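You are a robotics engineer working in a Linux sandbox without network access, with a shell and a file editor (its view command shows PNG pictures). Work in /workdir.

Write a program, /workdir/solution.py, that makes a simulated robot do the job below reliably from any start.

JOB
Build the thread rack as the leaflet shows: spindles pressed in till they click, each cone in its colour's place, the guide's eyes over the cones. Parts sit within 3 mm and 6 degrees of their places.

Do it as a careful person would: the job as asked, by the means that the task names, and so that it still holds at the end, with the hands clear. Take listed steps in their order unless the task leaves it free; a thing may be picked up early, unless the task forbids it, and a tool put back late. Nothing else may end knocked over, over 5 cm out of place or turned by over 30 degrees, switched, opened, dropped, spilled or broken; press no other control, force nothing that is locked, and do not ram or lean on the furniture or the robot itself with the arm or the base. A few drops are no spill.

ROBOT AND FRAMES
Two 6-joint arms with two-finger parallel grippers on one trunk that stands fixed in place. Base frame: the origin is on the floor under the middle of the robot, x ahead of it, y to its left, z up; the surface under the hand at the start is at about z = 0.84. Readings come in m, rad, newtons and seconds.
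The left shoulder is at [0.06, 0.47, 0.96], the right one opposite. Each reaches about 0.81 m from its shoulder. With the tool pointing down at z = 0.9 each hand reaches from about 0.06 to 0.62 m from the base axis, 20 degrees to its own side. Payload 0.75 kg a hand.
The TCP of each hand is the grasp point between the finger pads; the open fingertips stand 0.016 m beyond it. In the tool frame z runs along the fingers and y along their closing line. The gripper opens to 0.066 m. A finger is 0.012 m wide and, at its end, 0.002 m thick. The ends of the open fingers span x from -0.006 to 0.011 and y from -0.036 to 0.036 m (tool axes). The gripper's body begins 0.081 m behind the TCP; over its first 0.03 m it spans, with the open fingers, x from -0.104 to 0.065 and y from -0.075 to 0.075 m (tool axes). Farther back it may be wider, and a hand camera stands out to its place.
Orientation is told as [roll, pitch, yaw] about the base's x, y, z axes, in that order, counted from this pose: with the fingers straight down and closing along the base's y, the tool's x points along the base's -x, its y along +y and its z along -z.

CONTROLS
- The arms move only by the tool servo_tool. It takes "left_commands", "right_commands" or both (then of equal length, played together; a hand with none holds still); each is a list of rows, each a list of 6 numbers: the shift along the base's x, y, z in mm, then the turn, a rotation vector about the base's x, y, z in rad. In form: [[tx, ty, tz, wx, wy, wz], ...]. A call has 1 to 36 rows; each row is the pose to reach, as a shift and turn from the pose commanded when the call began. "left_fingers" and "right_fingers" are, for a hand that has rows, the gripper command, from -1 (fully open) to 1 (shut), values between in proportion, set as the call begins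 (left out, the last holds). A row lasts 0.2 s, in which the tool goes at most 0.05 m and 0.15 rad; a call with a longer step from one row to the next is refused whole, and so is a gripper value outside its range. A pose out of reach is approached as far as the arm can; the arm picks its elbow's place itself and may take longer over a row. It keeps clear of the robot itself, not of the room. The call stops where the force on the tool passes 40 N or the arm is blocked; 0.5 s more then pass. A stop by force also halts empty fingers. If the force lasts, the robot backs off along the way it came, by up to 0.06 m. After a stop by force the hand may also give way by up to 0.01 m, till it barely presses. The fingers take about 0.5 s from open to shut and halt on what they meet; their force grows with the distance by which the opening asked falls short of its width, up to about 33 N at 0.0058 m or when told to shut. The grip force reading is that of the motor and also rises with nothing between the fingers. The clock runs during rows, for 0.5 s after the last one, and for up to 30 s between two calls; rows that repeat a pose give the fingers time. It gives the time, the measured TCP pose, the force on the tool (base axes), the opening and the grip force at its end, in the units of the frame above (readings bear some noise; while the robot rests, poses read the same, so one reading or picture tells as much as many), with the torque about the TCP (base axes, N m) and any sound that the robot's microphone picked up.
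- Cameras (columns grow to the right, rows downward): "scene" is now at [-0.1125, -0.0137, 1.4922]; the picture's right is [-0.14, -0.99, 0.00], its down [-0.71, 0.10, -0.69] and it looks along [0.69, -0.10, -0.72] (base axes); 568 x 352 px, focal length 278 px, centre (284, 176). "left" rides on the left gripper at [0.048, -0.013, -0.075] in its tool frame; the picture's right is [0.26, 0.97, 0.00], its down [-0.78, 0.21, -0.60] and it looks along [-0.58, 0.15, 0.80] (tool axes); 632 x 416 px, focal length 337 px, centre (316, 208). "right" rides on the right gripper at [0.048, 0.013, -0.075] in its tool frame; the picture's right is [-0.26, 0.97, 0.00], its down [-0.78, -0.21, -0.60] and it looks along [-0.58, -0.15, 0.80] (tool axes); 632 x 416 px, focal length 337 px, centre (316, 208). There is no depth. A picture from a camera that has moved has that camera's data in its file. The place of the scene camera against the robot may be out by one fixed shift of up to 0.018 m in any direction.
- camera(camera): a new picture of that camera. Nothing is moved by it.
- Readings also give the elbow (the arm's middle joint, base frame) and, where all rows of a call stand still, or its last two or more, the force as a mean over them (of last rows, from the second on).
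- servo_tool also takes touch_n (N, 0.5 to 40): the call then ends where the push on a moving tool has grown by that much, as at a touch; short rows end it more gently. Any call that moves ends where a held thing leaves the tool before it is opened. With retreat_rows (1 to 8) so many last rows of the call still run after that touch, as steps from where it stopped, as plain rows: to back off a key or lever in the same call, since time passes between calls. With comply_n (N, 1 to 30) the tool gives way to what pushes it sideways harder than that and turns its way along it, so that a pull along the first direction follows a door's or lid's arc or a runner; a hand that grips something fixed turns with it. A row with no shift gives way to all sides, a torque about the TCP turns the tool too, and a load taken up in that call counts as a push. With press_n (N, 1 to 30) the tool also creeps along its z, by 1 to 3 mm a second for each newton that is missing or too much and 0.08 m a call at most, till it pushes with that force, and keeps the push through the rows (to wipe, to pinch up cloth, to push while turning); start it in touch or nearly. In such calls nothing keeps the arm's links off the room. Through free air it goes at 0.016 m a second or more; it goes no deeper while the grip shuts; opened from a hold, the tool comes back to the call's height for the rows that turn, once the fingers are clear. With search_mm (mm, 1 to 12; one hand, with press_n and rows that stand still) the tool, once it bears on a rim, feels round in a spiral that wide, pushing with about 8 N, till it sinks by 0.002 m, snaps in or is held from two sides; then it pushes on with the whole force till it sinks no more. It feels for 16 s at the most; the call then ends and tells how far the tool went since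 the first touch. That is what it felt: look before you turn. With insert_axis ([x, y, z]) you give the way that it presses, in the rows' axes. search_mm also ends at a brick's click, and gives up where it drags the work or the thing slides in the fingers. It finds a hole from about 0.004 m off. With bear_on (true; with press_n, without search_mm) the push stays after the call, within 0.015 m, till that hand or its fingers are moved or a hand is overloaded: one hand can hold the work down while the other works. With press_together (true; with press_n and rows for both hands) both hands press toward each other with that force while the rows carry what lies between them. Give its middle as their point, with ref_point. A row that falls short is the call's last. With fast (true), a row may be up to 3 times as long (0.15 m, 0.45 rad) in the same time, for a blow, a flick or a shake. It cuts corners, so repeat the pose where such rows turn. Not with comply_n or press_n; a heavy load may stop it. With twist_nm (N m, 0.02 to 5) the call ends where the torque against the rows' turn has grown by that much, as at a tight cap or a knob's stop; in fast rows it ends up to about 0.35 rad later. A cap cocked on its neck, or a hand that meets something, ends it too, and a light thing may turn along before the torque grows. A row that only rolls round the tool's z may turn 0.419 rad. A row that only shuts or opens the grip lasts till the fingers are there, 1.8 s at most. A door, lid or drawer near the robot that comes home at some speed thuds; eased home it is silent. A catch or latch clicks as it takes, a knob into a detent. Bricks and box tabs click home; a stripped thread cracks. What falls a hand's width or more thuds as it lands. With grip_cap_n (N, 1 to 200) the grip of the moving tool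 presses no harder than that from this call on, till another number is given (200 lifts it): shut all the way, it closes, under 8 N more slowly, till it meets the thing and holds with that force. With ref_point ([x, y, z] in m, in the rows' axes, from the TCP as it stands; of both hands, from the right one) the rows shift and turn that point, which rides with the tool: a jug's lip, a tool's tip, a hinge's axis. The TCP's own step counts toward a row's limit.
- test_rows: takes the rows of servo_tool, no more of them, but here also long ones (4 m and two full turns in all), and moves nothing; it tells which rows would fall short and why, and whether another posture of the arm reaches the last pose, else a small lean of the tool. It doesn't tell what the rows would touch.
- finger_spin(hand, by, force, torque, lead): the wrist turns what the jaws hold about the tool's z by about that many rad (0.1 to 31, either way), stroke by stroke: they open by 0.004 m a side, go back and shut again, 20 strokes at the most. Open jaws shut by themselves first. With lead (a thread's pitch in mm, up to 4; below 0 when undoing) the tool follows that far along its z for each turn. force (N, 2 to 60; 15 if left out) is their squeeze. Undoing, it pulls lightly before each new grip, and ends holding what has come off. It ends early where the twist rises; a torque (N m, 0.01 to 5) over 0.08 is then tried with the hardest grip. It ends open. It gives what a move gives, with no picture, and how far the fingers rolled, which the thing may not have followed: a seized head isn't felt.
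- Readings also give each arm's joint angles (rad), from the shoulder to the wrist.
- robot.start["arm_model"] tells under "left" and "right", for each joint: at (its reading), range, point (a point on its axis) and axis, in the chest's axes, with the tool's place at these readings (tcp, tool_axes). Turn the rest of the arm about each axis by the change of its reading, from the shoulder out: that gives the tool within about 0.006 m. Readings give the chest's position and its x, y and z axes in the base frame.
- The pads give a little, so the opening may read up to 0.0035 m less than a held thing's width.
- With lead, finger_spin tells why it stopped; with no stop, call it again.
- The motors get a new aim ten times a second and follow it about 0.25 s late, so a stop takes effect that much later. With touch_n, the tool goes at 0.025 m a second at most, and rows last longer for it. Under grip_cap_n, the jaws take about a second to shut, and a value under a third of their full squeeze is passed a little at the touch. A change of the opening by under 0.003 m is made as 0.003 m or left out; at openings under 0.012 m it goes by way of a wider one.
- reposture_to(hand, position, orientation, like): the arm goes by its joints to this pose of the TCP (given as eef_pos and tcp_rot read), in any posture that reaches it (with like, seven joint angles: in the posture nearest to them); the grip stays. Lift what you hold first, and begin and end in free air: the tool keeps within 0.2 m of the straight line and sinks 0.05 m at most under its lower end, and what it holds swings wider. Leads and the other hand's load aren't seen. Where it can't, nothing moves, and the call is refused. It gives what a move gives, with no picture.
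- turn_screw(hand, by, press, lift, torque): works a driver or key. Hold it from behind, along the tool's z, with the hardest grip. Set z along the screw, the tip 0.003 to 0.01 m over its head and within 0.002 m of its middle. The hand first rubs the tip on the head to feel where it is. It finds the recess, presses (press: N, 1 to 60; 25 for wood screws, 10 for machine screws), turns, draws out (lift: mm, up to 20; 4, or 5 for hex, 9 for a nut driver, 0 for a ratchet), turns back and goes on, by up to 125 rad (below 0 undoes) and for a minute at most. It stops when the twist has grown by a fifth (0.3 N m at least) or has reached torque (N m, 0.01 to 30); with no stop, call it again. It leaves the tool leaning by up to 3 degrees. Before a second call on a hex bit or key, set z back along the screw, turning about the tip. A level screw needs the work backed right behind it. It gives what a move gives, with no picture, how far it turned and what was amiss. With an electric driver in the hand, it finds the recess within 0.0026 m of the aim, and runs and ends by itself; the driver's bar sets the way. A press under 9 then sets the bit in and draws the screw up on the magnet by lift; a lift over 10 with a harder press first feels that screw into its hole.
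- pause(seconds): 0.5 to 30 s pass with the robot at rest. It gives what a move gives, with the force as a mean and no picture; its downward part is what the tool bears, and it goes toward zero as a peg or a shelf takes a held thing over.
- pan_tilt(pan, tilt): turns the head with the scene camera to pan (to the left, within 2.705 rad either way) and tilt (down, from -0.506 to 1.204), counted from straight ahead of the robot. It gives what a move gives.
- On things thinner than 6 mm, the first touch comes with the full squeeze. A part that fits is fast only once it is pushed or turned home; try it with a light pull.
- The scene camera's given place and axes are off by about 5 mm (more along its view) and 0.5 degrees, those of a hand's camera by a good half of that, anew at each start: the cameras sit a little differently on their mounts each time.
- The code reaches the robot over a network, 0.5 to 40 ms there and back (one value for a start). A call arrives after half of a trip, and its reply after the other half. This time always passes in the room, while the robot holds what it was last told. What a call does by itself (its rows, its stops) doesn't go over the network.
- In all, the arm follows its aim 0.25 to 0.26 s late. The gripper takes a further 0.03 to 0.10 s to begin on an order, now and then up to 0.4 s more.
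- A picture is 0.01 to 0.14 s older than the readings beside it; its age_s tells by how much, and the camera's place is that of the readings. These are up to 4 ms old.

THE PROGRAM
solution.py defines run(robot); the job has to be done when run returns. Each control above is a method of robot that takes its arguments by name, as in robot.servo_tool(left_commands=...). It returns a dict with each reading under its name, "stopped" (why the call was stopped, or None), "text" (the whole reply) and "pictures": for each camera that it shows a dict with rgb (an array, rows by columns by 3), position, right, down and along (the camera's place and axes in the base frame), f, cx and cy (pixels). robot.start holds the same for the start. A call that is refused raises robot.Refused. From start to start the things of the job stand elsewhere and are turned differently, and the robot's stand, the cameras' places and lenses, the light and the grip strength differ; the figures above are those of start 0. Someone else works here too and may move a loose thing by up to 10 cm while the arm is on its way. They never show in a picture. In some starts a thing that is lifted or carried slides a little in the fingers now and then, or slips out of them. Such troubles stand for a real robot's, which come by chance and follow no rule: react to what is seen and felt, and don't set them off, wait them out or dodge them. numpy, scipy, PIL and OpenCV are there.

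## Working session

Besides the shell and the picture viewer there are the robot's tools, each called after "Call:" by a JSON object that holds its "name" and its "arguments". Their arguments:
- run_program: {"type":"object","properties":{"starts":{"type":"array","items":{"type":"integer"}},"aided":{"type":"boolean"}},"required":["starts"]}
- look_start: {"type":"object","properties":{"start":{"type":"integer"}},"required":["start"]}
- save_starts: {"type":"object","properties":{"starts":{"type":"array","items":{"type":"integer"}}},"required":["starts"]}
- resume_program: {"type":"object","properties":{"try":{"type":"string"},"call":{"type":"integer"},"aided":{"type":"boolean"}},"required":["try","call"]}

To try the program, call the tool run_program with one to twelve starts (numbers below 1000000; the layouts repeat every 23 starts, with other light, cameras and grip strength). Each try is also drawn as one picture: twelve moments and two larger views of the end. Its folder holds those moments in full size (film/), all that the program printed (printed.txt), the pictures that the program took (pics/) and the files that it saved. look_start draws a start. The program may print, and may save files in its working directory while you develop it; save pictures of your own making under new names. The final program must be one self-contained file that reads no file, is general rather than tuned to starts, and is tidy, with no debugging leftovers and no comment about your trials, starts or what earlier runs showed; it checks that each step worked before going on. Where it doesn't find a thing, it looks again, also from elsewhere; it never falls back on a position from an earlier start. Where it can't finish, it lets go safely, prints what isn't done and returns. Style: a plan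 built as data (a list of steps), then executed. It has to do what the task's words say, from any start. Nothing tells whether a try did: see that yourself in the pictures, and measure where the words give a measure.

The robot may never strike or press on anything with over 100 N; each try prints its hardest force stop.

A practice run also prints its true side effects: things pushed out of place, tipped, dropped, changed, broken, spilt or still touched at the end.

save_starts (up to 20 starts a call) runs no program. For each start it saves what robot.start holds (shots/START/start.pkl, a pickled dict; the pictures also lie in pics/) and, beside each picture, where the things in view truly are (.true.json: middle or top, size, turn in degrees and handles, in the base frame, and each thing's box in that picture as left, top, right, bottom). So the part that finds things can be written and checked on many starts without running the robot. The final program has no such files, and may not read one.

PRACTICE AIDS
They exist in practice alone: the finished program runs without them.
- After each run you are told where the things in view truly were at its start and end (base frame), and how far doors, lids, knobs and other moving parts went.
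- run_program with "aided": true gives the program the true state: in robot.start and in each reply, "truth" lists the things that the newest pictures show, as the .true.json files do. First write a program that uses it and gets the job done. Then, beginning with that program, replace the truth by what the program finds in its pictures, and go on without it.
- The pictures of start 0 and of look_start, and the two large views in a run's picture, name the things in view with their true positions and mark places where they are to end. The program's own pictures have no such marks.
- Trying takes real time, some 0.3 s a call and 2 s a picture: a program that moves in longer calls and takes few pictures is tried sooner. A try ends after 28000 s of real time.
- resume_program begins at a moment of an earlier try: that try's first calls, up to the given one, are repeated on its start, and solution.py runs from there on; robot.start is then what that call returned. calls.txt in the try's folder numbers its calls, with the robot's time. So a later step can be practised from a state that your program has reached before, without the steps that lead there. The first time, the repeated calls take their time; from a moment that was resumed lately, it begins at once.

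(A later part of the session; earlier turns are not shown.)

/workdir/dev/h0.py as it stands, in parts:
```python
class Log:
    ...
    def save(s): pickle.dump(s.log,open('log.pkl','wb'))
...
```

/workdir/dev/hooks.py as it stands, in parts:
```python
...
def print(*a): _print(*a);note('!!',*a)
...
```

Call:
{"name": "run_program", "arguments": {"starts": [166,167,168,169,170,171,172,173,174,175,176,186]}}

```text
start 166: the program ran to its end; ended at 2231 s after 874 calls; force stops 0; side effects: none; picture: runs/055_start166/film.png
truly, at the start (base frame, m): cone pad middle [0.402, 0.228, 0.855], turned -126.0 degrees; cone holder middle [0.325, -0.241, 0.869], turned 83.0 degrees; cone pad middle [0.515, 0.149, 0.855], turned 145.0 degrees; cone holder middle [0.437, -0.269, 0.869], turned 11.0 degrees; cone pad middle [0.561, 0.307, 0.844], turned 30.0 degrees; cone holder middle [0.583, -0.267, 0.869], turned -90.0 degrees; cone of thread middle [0.555, -0.37, 0.904], turned -90.0 degrees; cone of thread middle [0.384, -0.337, 0.904], turned -93.0 degrees; cone of thread middle [0.46, -0.37, 0.904], turned -90.0 degrees; square mast middle [0.51, 0.235, 0.951], turned -90.0 degrees; thread guide middle [0.374, -0.09, 0.862], turned -90.0 degrees; spindle middle [0.365, 0.09, 0.896], turned -90.0 degrees; spindle middle [0.46, 0.09, 0.896], turned -90.0 degrees; spindle middle [0.555, 0.09, 0.896], turned -90.0 degrees; thread kit board middle [0.46, -0.09, 0.86], turned -90.0 degrees; thread rack base middle [0.525, -0.09, 0.873], turned -90.0 degrees
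truly, at the end (base frame, m): cone pad middle [0.504, -0.175, 0.873], turned -76.0 degrees; cone pad middle [0.503, -0.005, 0.873], turned 58.0 degrees; cone pad middle [0.504, -0.089, 0.873], turned 179.0 degrees; cone of thread middle [0.504, -0.006, 0.931], turned 170.0 degrees; cone of thread middle [0.503, -0.089, 0.931], turned 91.0 degrees; cone of thread middle [0.504, -0.175, 0.931], turned 95.0 degrees; square mast middle [0.567, -0.09, 0.969], turned -90.0 degrees; thread guide middle [0.536, -0.089, 1.06], turned -90.0 degrees
The thread rack is built.

start 167: the program ran to its end; ended at 917 s after 480 calls; force stops 0; side effects: none; picture: runs/055_start167/film.png
truly, at the start (base frame, m): cone pad middle [0.33, 0.185, 0.855], turned 132.0 degrees; cone holder middle [0.403, -0.267, 0.869], turned -94.0 degrees; cone pad middle [0.416, 0.251, 0.855], turned -72.0 degrees; cone holder middle [0.296, -0.24, 0.864], turned -165.0 degrees; cone pad middle [0.643, 0.212, 0.844], turned -150.0 degrees; cone holder middle [0.58, -0.3, 0.869], turned 104.0 degrees; cone of thread middle [0.555, -0.37, 0.904], turned -90.0 degrees; cone of thread middle [0.304, -0.523, 0.862], turned 1.0 degrees; cone of thread middle [0.407, -0.442, 0.904], turned 27.0 degrees; square mast middle [0.51, 0.235, 0.951], turned -90.0 degrees; thread guide middle [0.374, -0.09, 0.862], turned -90.0 degrees; spindle middle [0.365, 0.09, 0.896], turned -90.0 degrees; spindle middle [0.46, 0.09, 0.896], turned -90.0 degrees; spindle middle [0.555, 0.09, 0.896], turned -90.0 degrees; thread kit board middle [0.46, -0.09, 0.86], turned -90.0 degrees; thread rack base middle [0.525, -0.09, 0.873], turned -90.0 degrees
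truly, at the end (base frame, m): cone pad middle [0.503, -0.174, 0.873], turned 123.0 degrees; cone holder middle [0.403, -0.267, 0.869], turned -94.0 degrees; cone pad middle [0.503, -0.09, 0.873], turned 67.0 degrees; cone holder middle [0.296, -0.24, 0.864], turned -164.0 degrees; cone pad middle [0.364, 0.162, 0.855], turned -177.0 degrees; cone holder middle [0.58, -0.3, 0.869], turned 104.0 degrees; cone of thread middle [0.555, -0.37, 0.904], turned -90.0 degrees; cone of thread middle [0.304, -0.523, 0.862], turned 1.0 degrees; cone of thread middle [0.407, -0.442, 0.904], turned 27.0 degrees; square mast middle [0.436, -0.043, 0.857], turned 174.0 degrees; thread guide middle [0.374, -0.09, 0.862], turned -90.0 degrees; spindle middle [0.503, -0.174, 0.899], turned -116.0 degrees; spindle middle [0.502, -0.089, 0.899], turned -153.0 degrees; spindle middle [0.502, -0.004, 0.899], turned -111.0 degrees
pad, left: the pad or its place has moved
pad, left: no hand can take the pad to its place
pad, left: no hand can take the pad to its place
pad, left: no hand can take the pad to its place
pad, left: no hand can take the pad to its place
pad, left: no hand can take the pad to its place
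pad, left: no hand can take the pad to its place
pad, left: no hand can take the pad to its place
Giving up: no hand can take the pad to its place
Not done: pad (left), holder (left), holder (middle), holder (right), red cone (left), yellow cone (middle), blue cone (right), mast (socket), guide (socket)

start 168: the program ran to its end; ended at 2039 s after 846 calls; force stops 0; side effects: none; picture: runs/055_start168/film.png
truly, at the start (base frame, m): cone pad middle [0.393, 0.264, 0.855], turned 87.0 degrees; cone holder middle [0.449, -0.176, 0.869], turned 168.0 degrees; cone pad middle [0.595, 0.219, 0.855], turned -161.0 degrees; cone holder middle [0.506, -0.211, 0.869], turned -4.0 degrees; cone pad middle [0.483, 0.314, 0.855], turned -4.0 degrees; cone holder middle [0.655, -0.225, 0.869], turned -21.0 degrees; cone of thread middle [0.605, -0.32, 0.904], turned -90.0 degrees; cone of thread middle [0.401, -0.327, 0.904], turned -25.0 degrees; cone of thread middle [0.51, -0.32, 0.904], turned -90.0 degrees; square mast middle [0.56, 0.285, 0.951], turned -90.0 degrees; thread guide middle [0.424, -0.04, 0.862], turned -90.0 degrees; spindle middle [0.415, 0.14, 0.896], turned -90.0 degrees; spindle middle [0.51, 0.14, 0.896], turned -90.0 degrees; spindle middle [0.605, 0.14, 0.896], turned -90.0 degrees
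truly, at the end (base frame, m): cone pad middle [0.552, -0.125, 0.873], turned 157.0 degrees; cone pad middle [0.553, 0.045, 0.873], turned 99.0 degrees; cone pad middle [0.552, -0.04, 0.873], turned 55.0 degrees; cone of thread middle [0.554, 0.045, 0.931], turned -163.0 degrees; cone of thread middle [0.553, -0.04, 0.931], turned 138.0 degrees; cone of thread middle [0.553, -0.126, 0.931], turned -105.0 degrees; square mast middle [0.616, -0.04, 0.969], turned -180.0 degrees; thread guide middle [0.586, -0.041, 1.062], turned -89.0 degrees
guide, socket: the guide has slipped out of the fingers
The thread rack is built.

start 169: the program ran to its end; ended at 1987 s after 836 calls; force stops 0; side effects: none; picture: runs/055_start169/film.png
truly, at the start (base frame, m): cone pad middle [0.4, 0.246, 0.855], turned -156.0 degrees; cone holder middle [0.494, -0.251, 0.869], turned -162.0 degrees; cone pad middle [0.591, 0.358, 0.844], turned -147.0 degrees; cone holder middle [0.371, -0.174, 0.869], turned 19.0 degrees; cone pad middle [0.662, 0.222, 0.855], turned 132.0 degrees; cone holder middle [0.623, -0.211, 0.869], turned -29.0 degrees; cone of thread middle [0.605, -0.32, 0.904], turned -90.0 degrees; cone of thread middle [0.383, -0.321, 0.904], turned -107.0 degrees; cone of thread middle [0.406, -0.48, 0.862], turned -157.0 degrees; square mast middle [0.56, 0.285, 0.951], turned -90.0 degrees; thread guide middle [0.424, -0.04, 0.862], turned -90.0 degrees; spindle middle [0.415, 0.14, 0.896], turned -90.0 degrees; spindle middle [0.51, 0.14, 0.896], turned -90.0 degrees; spindle middle [0.605, 0.14, 0.896], turned -90.0 degrees; thread kit board middle [0.51, -0.04, 0.86], turned -90.0 degrees; thread rack base middle [0.575, -0.04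, 0.873], turned -90.0 degrees
truly, at the end (base frame, m): cone pad middle [0.553, -0.125, 0.873], turned -126.0 degrees; cone pad middle [0.552, -0.04, 0.873], turned -123.0 degrees; cone pad middle [0.553, 0.045, 0.873], turned 39.0 degrees; cone of thread middle [0.553, 0.044, 0.931], turned -24.0 degrees; cone of thread middle [0.553, -0.041, 0.931], turned -15.0 degrees; cone of thread middle [0.553, -0.126, 0.931], turned -75.0 degrees; square mast middle [0.616, -0.041, 0.969], turned -180.0 degrees; thread guide middle [0.585, -0.04, 1.06], turned -90.0 degrees
The thread rack is built.

start 170: the program ran to its end; ended at 2347 s after 790 calls; force stops 0; side effects: none; picture: runs/055_start170/film.png
truly, at the start (base frame, m): cone pad middle [0.454, 0.262, 0.855], turned -102.0 degrees; cone holder middle [0.365, -0.28, 0.869], turned -90.0 degrees; cone pad middle [0.354, 0.272, 0.855], turned -147.0 degrees; cone holder middle [0.52, -0.28, 0.869], turned -34.0 degrees; cone pad middle [0.578, 0.244, 0.855], turned 33.0 degrees; cone holder middle [0.59, -0.274, 0.869], turned 88.0 degrees; cone of thread middle [0.414, -0.349, 0.904], turned 78.0 degrees; cone of thread middle [0.318, -0.359, 0.904], turned 7.0 degrees; cone of thread middle [0.317, -0.531, 0.863], turned 4.0 degrees; square mast middle [0.51, 0.235, 0.951], turned -90.0 degrees; thread guide middle [0.374, -0.09, 0.862], turned -90.0 degrees; spindle middle [0.365, 0.09, 0.896], turned -90.0 degrees; spindle middle [0.46, 0.09, 0.896], turned -90.0 degrees; spindle middle [0.555, 0.09, 0.896], turned -90.0 degrees; thread kit board middle [0.46, -0.09, 0.86], turned -90.0 degrees; thread rack base middle [0.525, -0.09, 0.873], turned -90.0 degrees
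truly, at the end (base frame, m): cone pad middle [0.503, -0.09, 0.873], turned 28.0 degrees; cone pad middle [0.503, -0.174, 0.873], turned 47.0 degrees; cone pad middle [0.503, -0.005, 0.873], turned 64.0 degrees; cone of thread middle [0.502, -0.005, 0.931], turned -47.0 degrees; cone of thread middle [0.503, -0.09, 0.931], turned -162.0 degrees; cone of thread middle [0.504, -0.175, 0.931], turned -158.0 degrees; square mast middle [0.566, -0.09, 0.969], turned 0.0 degrees; thread guide middle [0.535, -0.09, 1.06], turned -90.0 degrees
The thread rack is built.

start 171: the program ran to its end; ended at 2220 s after 918 calls; force stops 0; side effects: none; picture: runs/055_start171/film.png
truly, at the start (base frame, m): cone pad middle [0.405, 0.16, 0.855], turned 57.0 degrees; cone holder middle [0.351, -0.25, 0.869], turned 134.0 degrees; cone pad middle [0.504, 0.166, 0.855], turned 99.0 degrees; cone holder middle [0.468, -0.256, 0.869], turned 69.0 degrees; cone pad middle [0.413, 0.244, 0.855], turned -85.0 degrees; cone holder middle [0.554, -0.293, 0.869], turned -116.0 degrees; cone of thread middle [0.555, -0.37, 0.904], turned -90.0 degrees; cone of thread middle [0.395, -0.526, 0.863], turned -8.0 degrees; cone of thread middle [0.46, -0.37, 0.904], turned -90.0 degrees; square mast middle [0.51, 0.235, 0.951], turned -90.0 degrees; thread guide middle [0.377, -0.056, 0.862], turned -87.0 degrees; spindle middle [0.365, 0.09, 0.896], turned -90.0 degrees; spindle middle [0.46, 0.09, 0.896], turned -90.0 degrees; spindle middle [0.555, 0.09, 0.896], turned -90.0 degrees; thread kit board middle [0.46, -0.09, 0.86], turned -90.0 degrees; thread rack base middle [0.525, -0.09, 0.873], turned -90.0 degrees
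truly, at the end (base frame, m): cone pad middle [0.503, -0.174, 0.873], turned 4.0 degrees; cone pad middle [0.505, -0.005, 0.873], turned 37.0 degrees; cone pad middle [0.504, -0.089, 0.873], turned -157.0 degrees; cone of thread middle [0.504, -0.003, 0.931], turned 167.0 degrees; cone of thread middle [0.504, -0.09, 0.931], turned -143.0 degrees; cone of thread middle [0.503, -0.174, 0.931], turned -96.0 degrees; square mast middle [0.568, -0.09, 0.969], turned 0.0 degrees; thread guide middle [0.537, -0.089, 1.061], turned -90.0 degrees
The thread rack is built.

start 172: the program ran to its end; ended at 1641 s after 931 calls; force stops 0; side effects: none; picture: runs/055_start172/film.png
truly, at the start (base frame, m): cone pad middle [0.335, 0.232, 0.855], turned -117.0 degrees; cone holder middle [0.387, -0.184, 0.869], turned 129.0 degrees; cone pad middle [0.612, 0.389, 0.844], turned 85.0 degrees; cone holder middle [0.46, -0.23, 0.869], turned -90.0 degrees; cone pad middle [0.508, 0.208, 0.855], turned 2.0 degrees; cone holder middle [0.575, -0.231, 0.869], turned -157.0 degrees; cone of thread middle [0.555, -0.32, 0.904], turned -90.0 degrees; cone of thread middle [0.352, -0.274, 0.904], turned 10.0 degrees; cone of thread middle [0.407, -0.387, 0.904], turned -170.0 degrees; square mast middle [0.51, 0.285, 0.951], turned -90.0 degrees; thread guide middle [0.374, -0.04, 0.862], turned -90.0 degrees; spindle middle [0.365, 0.14, 0.896], turned -90.0 degrees; spindle middle [0.46, 0.14, 0.896], turned -90.0 degrees; spindle middle [0.555, 0.14, 0.896], turned -90.0 degrees; thread kit board middle [0.46, -0.04, 0.86], turned -90.0 degrees; thread rack base middle [0.525, -0.04, 0.873], turned -90.0 degrees
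truly, at the end (base frame, m): cone pad middle [0.503, -0.125, 0.873], turned -141.0 degrees; cone pad middle [0.502, -0.04, 0.873], turned 145.0 degrees; cone pad middle [0.503, 0.046, 0.873], turned -118.0 degrees; cone of thread middle [0.503, 0.046, 0.931], turned -18.0 degrees; cone of thread middle [0.504, -0.041, 0.931], turned 174.0 degrees; cone of thread middle [0.503, -0.125, 0.931], turned 33.0 degrees; square mast middle [0.567, -0.04, 0.969], turned -88.0 degrees; thread guide middle [0.536, -0.04, 1.06], turned -88.0 degrees
The thread rack is built.

start 173: the program ran to its end; ended at 1867 s after 797 calls; force stops 0; side effects: none; picture: runs/055_start173/film.png
truly, at the start (base frame, m): cone pad middle [0.4, 0.166, 0.855], turned -51.0 degrees; cone holder middle [0.369, -0.353, 0.869], turned -5.0 degrees; cone pad middle [0.307, 0.094, 0.855], turned -26.0 degrees; cone holder middle [0.432, -0.358, 0.869], turned -71.0 degrees; cone pad middle [0.614, 0.147, 0.854], turned -141.0 degrees; cone holder middle [0.552, -0.359, 0.869], turned -168.0 degrees; cone of thread middle [0.555, -0.47, 0.904], turned -90.0 degrees; cone of thread middle [0.316, -0.46, 0.904], turned -76.0 degrees; cone of thread middle [0.345, -0.643, 0.862], turned -159.0 degrees; square mast middle [0.51, 0.135, 0.951], turned -90.0 degrees; thread guide middle [0.374, -0.19, 0.862], turned -90.0 degrees; spindle middle [0.365, -0.01, 0.896], turned -90.0 degrees; spindle middle [0.46, -0.01, 0.896], turned -90.0 degrees; spindle middle [0.555, -0.01, 0.896], turned -90.0 degrees; thread kit board middle [0.46, -0.19, 0.86], turned -90.0 degrees; thread rack base middle [0.525, -0.19, 0.873], turned -90.0 degrees
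truly, at the end (base frame, m): cone pad middle [0.504, -0.19, 0.873], turned -104.0 degrees; cone pad middle [0.503, -0.274, 0.873], turned 96.0 degrees; cone pad middle [0.504, -0.105, 0.873], turned -153.0 degrees; cone of thread middle [0.504, -0.106, 0.931], turned 165.0 degrees; cone of thread middle [0.503, -0.191, 0.931], turned 136.0 degrees; cone of thread middle [0.503, -0.275, 0.931], turned -55.0 degrees; square mast middle [0.567, -0.19, 0.969], turned 0.0 degrees; thread guide middle [0.536, -0.19, 1.06], turned -91.0 degrees
The thread rack is built.

start 174: the program ran to its end; ended at 1864 s after 791 calls; force stops 0; side effects: none; picture: runs/055_start174/film.png
truly, at the start (base frame, m): cone pad middle [0.368, 0.303, 0.844], turned -176.0 degrees; cone holder middle [0.335, -0.305, 0.869], turned -70.0 degrees; cone pad middle [0.358, 0.211, 0.855], turned -168.0 degrees; cone holder middle [0.402, -0.252, 0.869], turned 25.0 degrees; cone pad middle [0.51, 0.099, 0.855], turned -142.0 degrees; cone holder middle [0.578, -0.341, 0.869], turned 171.0 degrees; cone of thread middle [0.555, -0.42, 0.904], turned -90.0 degrees; cone of thread middle [0.354, -0.587, 0.862], turned 180.0 degrees; cone of thread middle [0.324, -0.397, 0.904], turned -165.0 degrees; square mast middle [0.51, 0.185, 0.951], turned -90.0 degrees; thread guide middle [0.363, -0.111, 0.862], turned -104.0 degrees; spindle middle [0.365, 0.04, 0.896], turned -90.0 degrees; spindle middle [0.46, 0.04, 0.896], turned -90.0 degrees; spindle middle [0.555, 0.04, 0.896], turned -90.0 degrees; thread kit board middle [0.46, -0.14, 0.86], turned -90.0 degrees; thread rack base middle [0.525, -0.14, 0.873], turned -90.0 degrees
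truly, at the end (base frame, m): cone pad middle [0.504, -0.14, 0.873], turned -5.0 degrees; cone pad middle [0.504, -0.055, 0.873], turned -88.0 degrees; cone pad middle [0.502, -0.224, 0.873], turned -123.0 degrees; cone of thread middle [0.502, -0.053, 0.931], turned 171.0 degrees; cone of thread middle [0.502, -0.139, 0.931], turned -36.0 degrees; cone of thread middle [0.503, -0.225, 0.931], turned 175.0 degrees; square mast middle [0.567, -0.14, 0.969], turned 0.0 degrees; thread guide middle [0.536, -0.139, 1.06], turned -90.0 degrees
The thread rack is built.

start 175: the program ran to its end; ended at 1931 s after 860 calls; force stops 0; side effects: none; picture: runs/055_start175/film.png
truly, at the start (base frame, m): cone pad middle [0.499, 0.237, 0.855], turned 14.0 degrees; cone holder middle [0.419, -0.196, 0.869], turned -11.0 degrees; cone pad middle [0.502, 0.352, 0.844], turned 98.0 degrees; cone holder middle [0.361, -0.176, 0.869], turned -96.0 degrees; cone pad middle [0.38, 0.288, 0.855], turned 132.0 degrees; cone holder middle [0.477, -0.217, 0.869], turned 175.0 degrees; cone of thread middle [0.405, -0.398, 0.904], turned -31.0 degrees; cone of thread middle [0.428, -0.309, 0.904], turned 99.0 degrees; cone of thread middle [0.51, -0.32, 0.904], turned -90.0 degrees; square mast middle [0.56, 0.285, 0.951], turned -90.0 degrees; thread guide middle [0.424, -0.04, 0.862], turned -90.0 degrees; spindle middle [0.415, 0.14, 0.896], turned -90.0 degrees; spindle middle [0.51, 0.14, 0.896], turned -90.0 degrees; spindle middle [0.605, 0.14, 0.896], turned -90.0 degrees; thread kit board middle [0.51, -0.04, 0.86], turned -90.0 degrees; thread rack base middle [0.575, -0.04, 0.873], turned -90.0 degrees
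truly, at the end (base frame, m): cone pad middle [0.553, 0.046, 0.873], turned -77.0 degrees; cone pad middle [0.552, -0.039, 0.873], turned 141.0 degrees; cone pad middle [0.553, -0.124, 0.873], turned -162.0 degrees; cone of thread middle [0.552, 0.046, 0.931], turned -119.0 degrees; cone of thread middle [0.553, -0.038, 0.931], turned -107.0 degrees; cone of thread middle [0.553, -0.124, 0.931], turned -110.0 degrees; square mast middle [0.616, -0.039, 0.969], turned -180.0 degrees; thread guide middle [0.585, -0.039, 1.061], turned -89.0 degrees
pad, right: the pad or its place has moved
The thread rack is built.

start 176: the program ran to its end; ended at 1808 s after 817 calls; force stops 0; side effects: none; picture: runs/055_start176/film.png
truly, at the start (base frame, m): cone pad middle [0.41, 0.157, 0.855], turned 74.0 degrees; cone holder middle [0.294, -0.3, 0.864], turned 71.0 degrees; cone pad middle [0.454, 0.277, 0.853], turned 72.0 degrees; cone holder middle [0.478, -0.255, 0.869], turned 135.0 degrees; cone pad middle [0.592, 0.263, 0.855], turned 61.0 degrees; cone holder middle [0.396, -0.24, 0.869], turned -89.0 degrees; cone of thread middle [0.555, -0.37, 0.904], turned -90.0 degrees; cone of thread middle [0.387, -0.33, 0.904], turned -173.0 degrees; cone of thread middle [0.46, -0.37, 0.904], turned -90.0 degrees; square mast middle [0.51, 0.235, 0.951], turned -90.0 degrees; thread guide middle [0.374, -0.09, 0.862], turned -90.0 degrees; spindle middle [0.365, 0.09, 0.896], turned -90.0 degrees; spindle middle [0.46, 0.09, 0.896], turned -90.0 degrees; spindle middle [0.555, 0.09, 0.896], turned -90.0 degrees; thread kit board middle [0.46, -0.09, 0.86], turned -90.0 degrees; thread rack base middle [0.525, -0.09, 0.873], turned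 -90.0 degrees
truly, at the end (base frame, m): cone pad middle [0.503, -0.175, 0.873], turned 12.0 degrees; cone pad middle [0.503, -0.091, 0.873], turned 14.0 degrees; cone pad middle [0.503, -0.004, 0.873], turned 147.0 degrees; cone of thread middle [0.504, -0.006, 0.931], turned 178.0 degrees; cone of thread middle [0.503, -0.09, 0.931], turned 7.0 degrees; cone of thread middle [0.503, -0.174, 0.931], turned -90.0 degrees; square mast middle [0.567, -0.09, 0.969], turned -90.0 degrees; thread guide middle [0.536, -0.09, 1.06], turned -90.0 degrees
The thread rack is built.

start 186: the program ran to its end; ended at 1907 s after 848 calls; force stops 0; side effects: none; picture: runs/055_start186/film.png
truly, at the start (base frame, m): cone pad middle [0.461, 0.111, 0.855], turned 117.0 degrees; cone holder middle [0.39, -0.353, 0.869], turned -2.0 degrees; cone pad middle [0.543, 0.266, 0.844], turned -25.0 degrees; cone holder middle [0.479, -0.3, 0.869], turned -10.0 degrees; cone pad middle [0.358, 0.156, 0.855], turned 153.0 degrees; cone holder middle [0.575, -0.33, 0.869], turned 134.0 degrees; cone of thread middle [0.605, -0.42, 0.904], turned -90.0 degrees; cone of thread middle [0.374, -0.459, 0.904], turned 167.0 degrees; cone of thread middle [0.51, -0.42, 0.904], turned -90.0 degrees; square mast middle [0.56, 0.185, 0.951], turned -90.0 degrees; thread guide middle [0.424, -0.14, 0.862], turned -90.0 degrees; spindle middle [0.415, 0.04, 0.896], turned -90.0 degrees; spindle middle [0.51, 0.04, 0.896], turned -90.0 degrees; spindle middle [0.605, 0.04, 0.896], turned -90.0 degrees; thread kit board middle [0.51, -0.14, 0.86], turned -90.0 degrees; thread rack base middle [0.575, -0.14, 0.873], turned -90.0 degrees
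truly, at the end (base frame, m): cone pad middle [0.553, -0.224, 0.873], turned 126.0 degrees; cone pad middle [0.553, -0.054, 0.873], turned -6.0 degrees; cone pad middle [0.553, -0.139, 0.873], turned 105.0 degrees; cone of thread middle [0.554, -0.055, 0.931], turned -108.0 degrees; cone of thread middle [0.553, -0.139, 0.931], turned 134.0 degrees; cone of thread middle [0.553, -0.225, 0.931], turned -92.0 degrees; square mast middle [0.617, -0.14, 0.969], turned -90.0 degrees; thread guide middle [0.586, -0.14, 1.06], turned -90.0 degrees
The thread rack is built.
```

```bash
cd /workdir && cmp solution.py bak/solution054.py && cmp solution.py runs/055_start186/solution.py && echo "solution.py is the tested build"; python3 - <<'E'
from PIL import Image, ImageDraw
import glob
ds=sorted(glob.glob('runs/055_start*'))
ims=[]
for d in ds:
    f=sorted(glob.glob(d+'/film/*.png'))[-1]
    im=Image.open(f).convert('RGB');ims.append((d,im))
print(ims[0][1].size, Image.open(ds[0]+'/film.png').size)
W,H=640,int(640*ims[0][1].size[1]/ims[0][1].size[0])
m=Image.new('RGB',(W*3,H*4))
for i,(d,im) in enumerate(ims):
    im=im.resize((W,H),Image.LANCZOS);ImageDraw.Draw(im).text((5,5),d[-3:],fill=(255,0,0),font_size=28);m.paste(im,((i%3)*W,(i//3)*H))
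m.save('/tmp/end055.png')
E
for s in 167 168; do echo $s; ls runs/055_start$s/pics | grep png | sed 's/.png//' | tr '\n' ' '; echo; done
```

```text
solution.py is the tested build
(640, 400) (1280, 1000)
167
000_left 000_right 000_scene 010_scene 014_left 017_left 019_left 022_right 025_right 027_right 028_scene 038_right 041_right 052_right 058_right 059_left 064_right 065_left 077_right 078_left 088_left 089_right 090_scene 095_right 097_right 110_right 115_right 116_left 121_right 122_left 138_right 139_left 145_right 146_left 158_right 159_left 168_left 169_right 170_scene 174_left 176_left 186_left 191_left 192_right 197_left 198_right 210_left 211_right 221_right 222_left 223_scene 230_right 232_right 245_right 248_right 249_left 254_right 255_left 271_right 272_left 278_right 279_left 289_right 290_left 303_left 304_right 305_scene 307_left 309_left 319_left 324_left 331_left 333_right 335_right 348_right 355_right 356_left 360_right 361_left 376_right 377_left 390_left 391_right 392_scene 394_left 396_left 405_left 411_left 419_left 421_left 423_left 433_left 438_left 439_right 444_left 445_right 459_left 460_right 466_left 467_right 483_left 484_right 489_scene 492_scene 495_scene 498_scene 501_scene 504_scene 507_scene 513_left 520_left 
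168
000_left 000_right 000_scene 010_scene 014_left 017_left 020_left 024_right 027_right 032_right 033_scene 036_right 038_right 049_right 053_right 054_left 059_right 060_left 072_right 073_left 084_left 085_right 086_scene 090_left 093_left 101_left 110_left 111_right 116_left 117_right 126_left 127_right 133_left 134_right 140_left 141_right 151_left 152_right 160_right 161_left 162_scene 168_left 170_left 182_left 185_left 186_right 191_left 192_right 200_left 201_right 211_right 212_left 213_scene 217_left 219_left 228_left 231_left 240_left 247_right 249_right 262_right 265_right 266_left 271_right 272_left 284_right 285_left 298_left 299_right 300_scene 302_left 304_left 316_left 323_left 324_right 327_left 328_right 340_left 341_right 347_right 348_left 349_scene 351_left 353_left 364_left 371_left 372_right 376_left 377_right 388_left 389_right 402_right 403_left 404_scene 409_right 411_right 420_right 425_right 426_left 430_right 431_left 446_right 447_left 457_left 458_right 459_scene 461_right 463_right 474_right 478_right 479_left 483_right 484_left 499_right 500_left 510_left 511_right 512_scene 514_right 516_right 527_right 530_right 531_left 536_right 537_left 549_right 550_left 560_left 561_right 562_scene 568_right 570_right 581_right 590_right 591_left 595_right 596_left 607_right 608_left 619_left 620_right 621_scene 625_right 627_right 635_right 640_right 641_left 645_right 646_left 658_right 659_left 669_left 670_right 671_scene 674_right 676_right 685_right 688_right 689_left 693_right 694_left 704_right 705_left 716_left 717_right 718_scene 720_left 722_left 731_left 733_left 735_right 737_right 747_right 754_right 755_left 760_right 761_left 774_right 775_left 783_left 784_right 785_scene 787_right 789_right 800_right 802_right 810_right 814_left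 816_left 828_scene 830_left 832_left 842_left 844_left 846_right 848_right 856_right 860_right 861_left 865_right 866_left 878_right 879_left 889_left 890_right 891_scene 
```

View /tmp/end055.png

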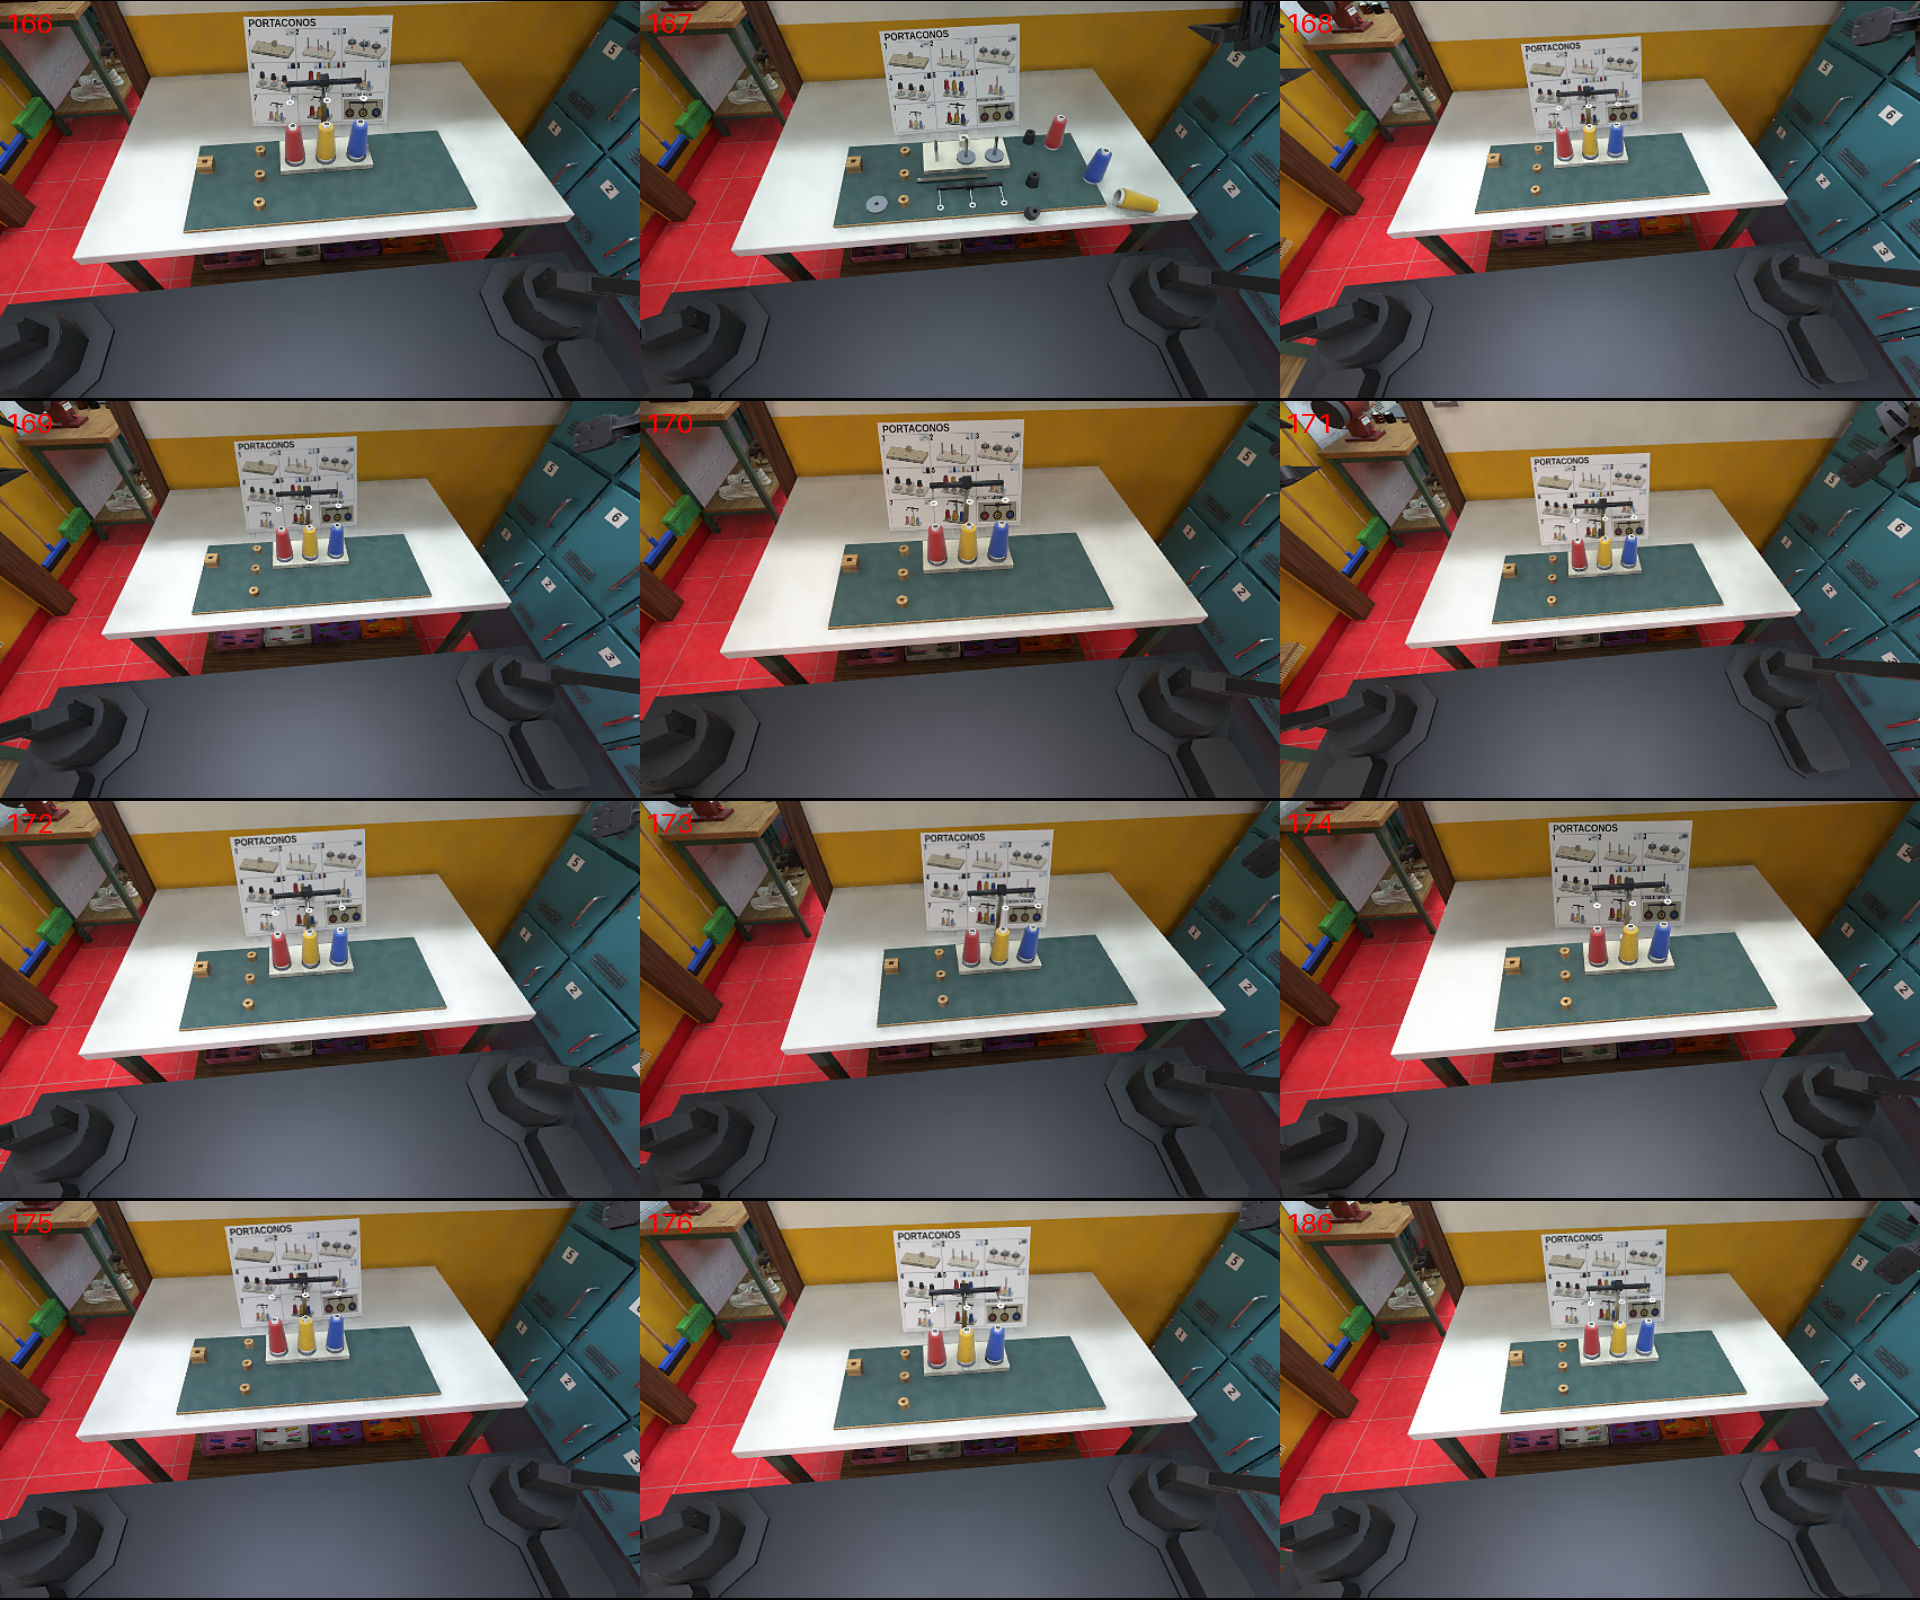

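View /workdir/runs/055_start167/film.png

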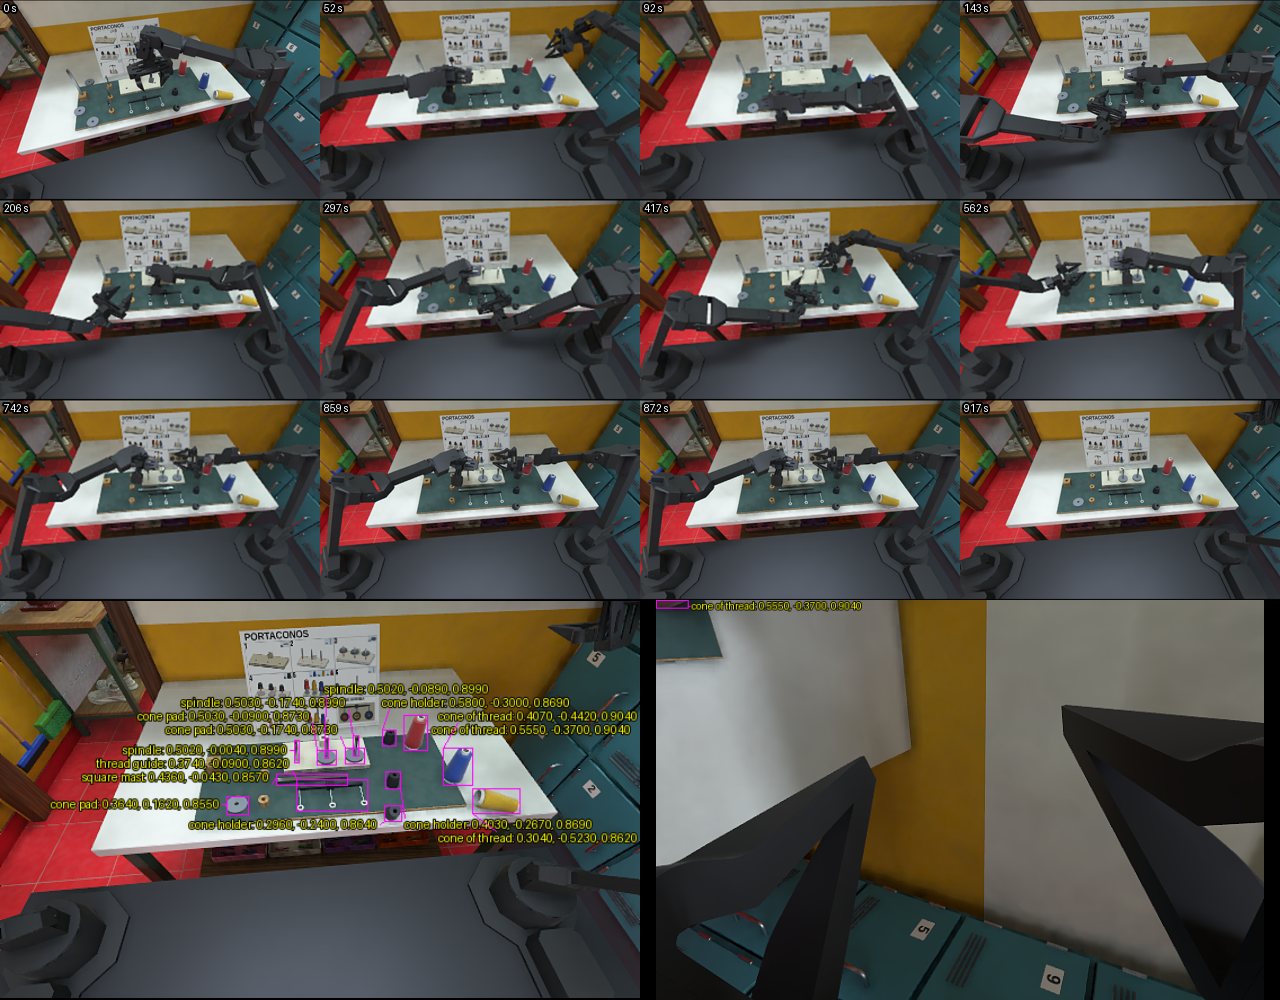

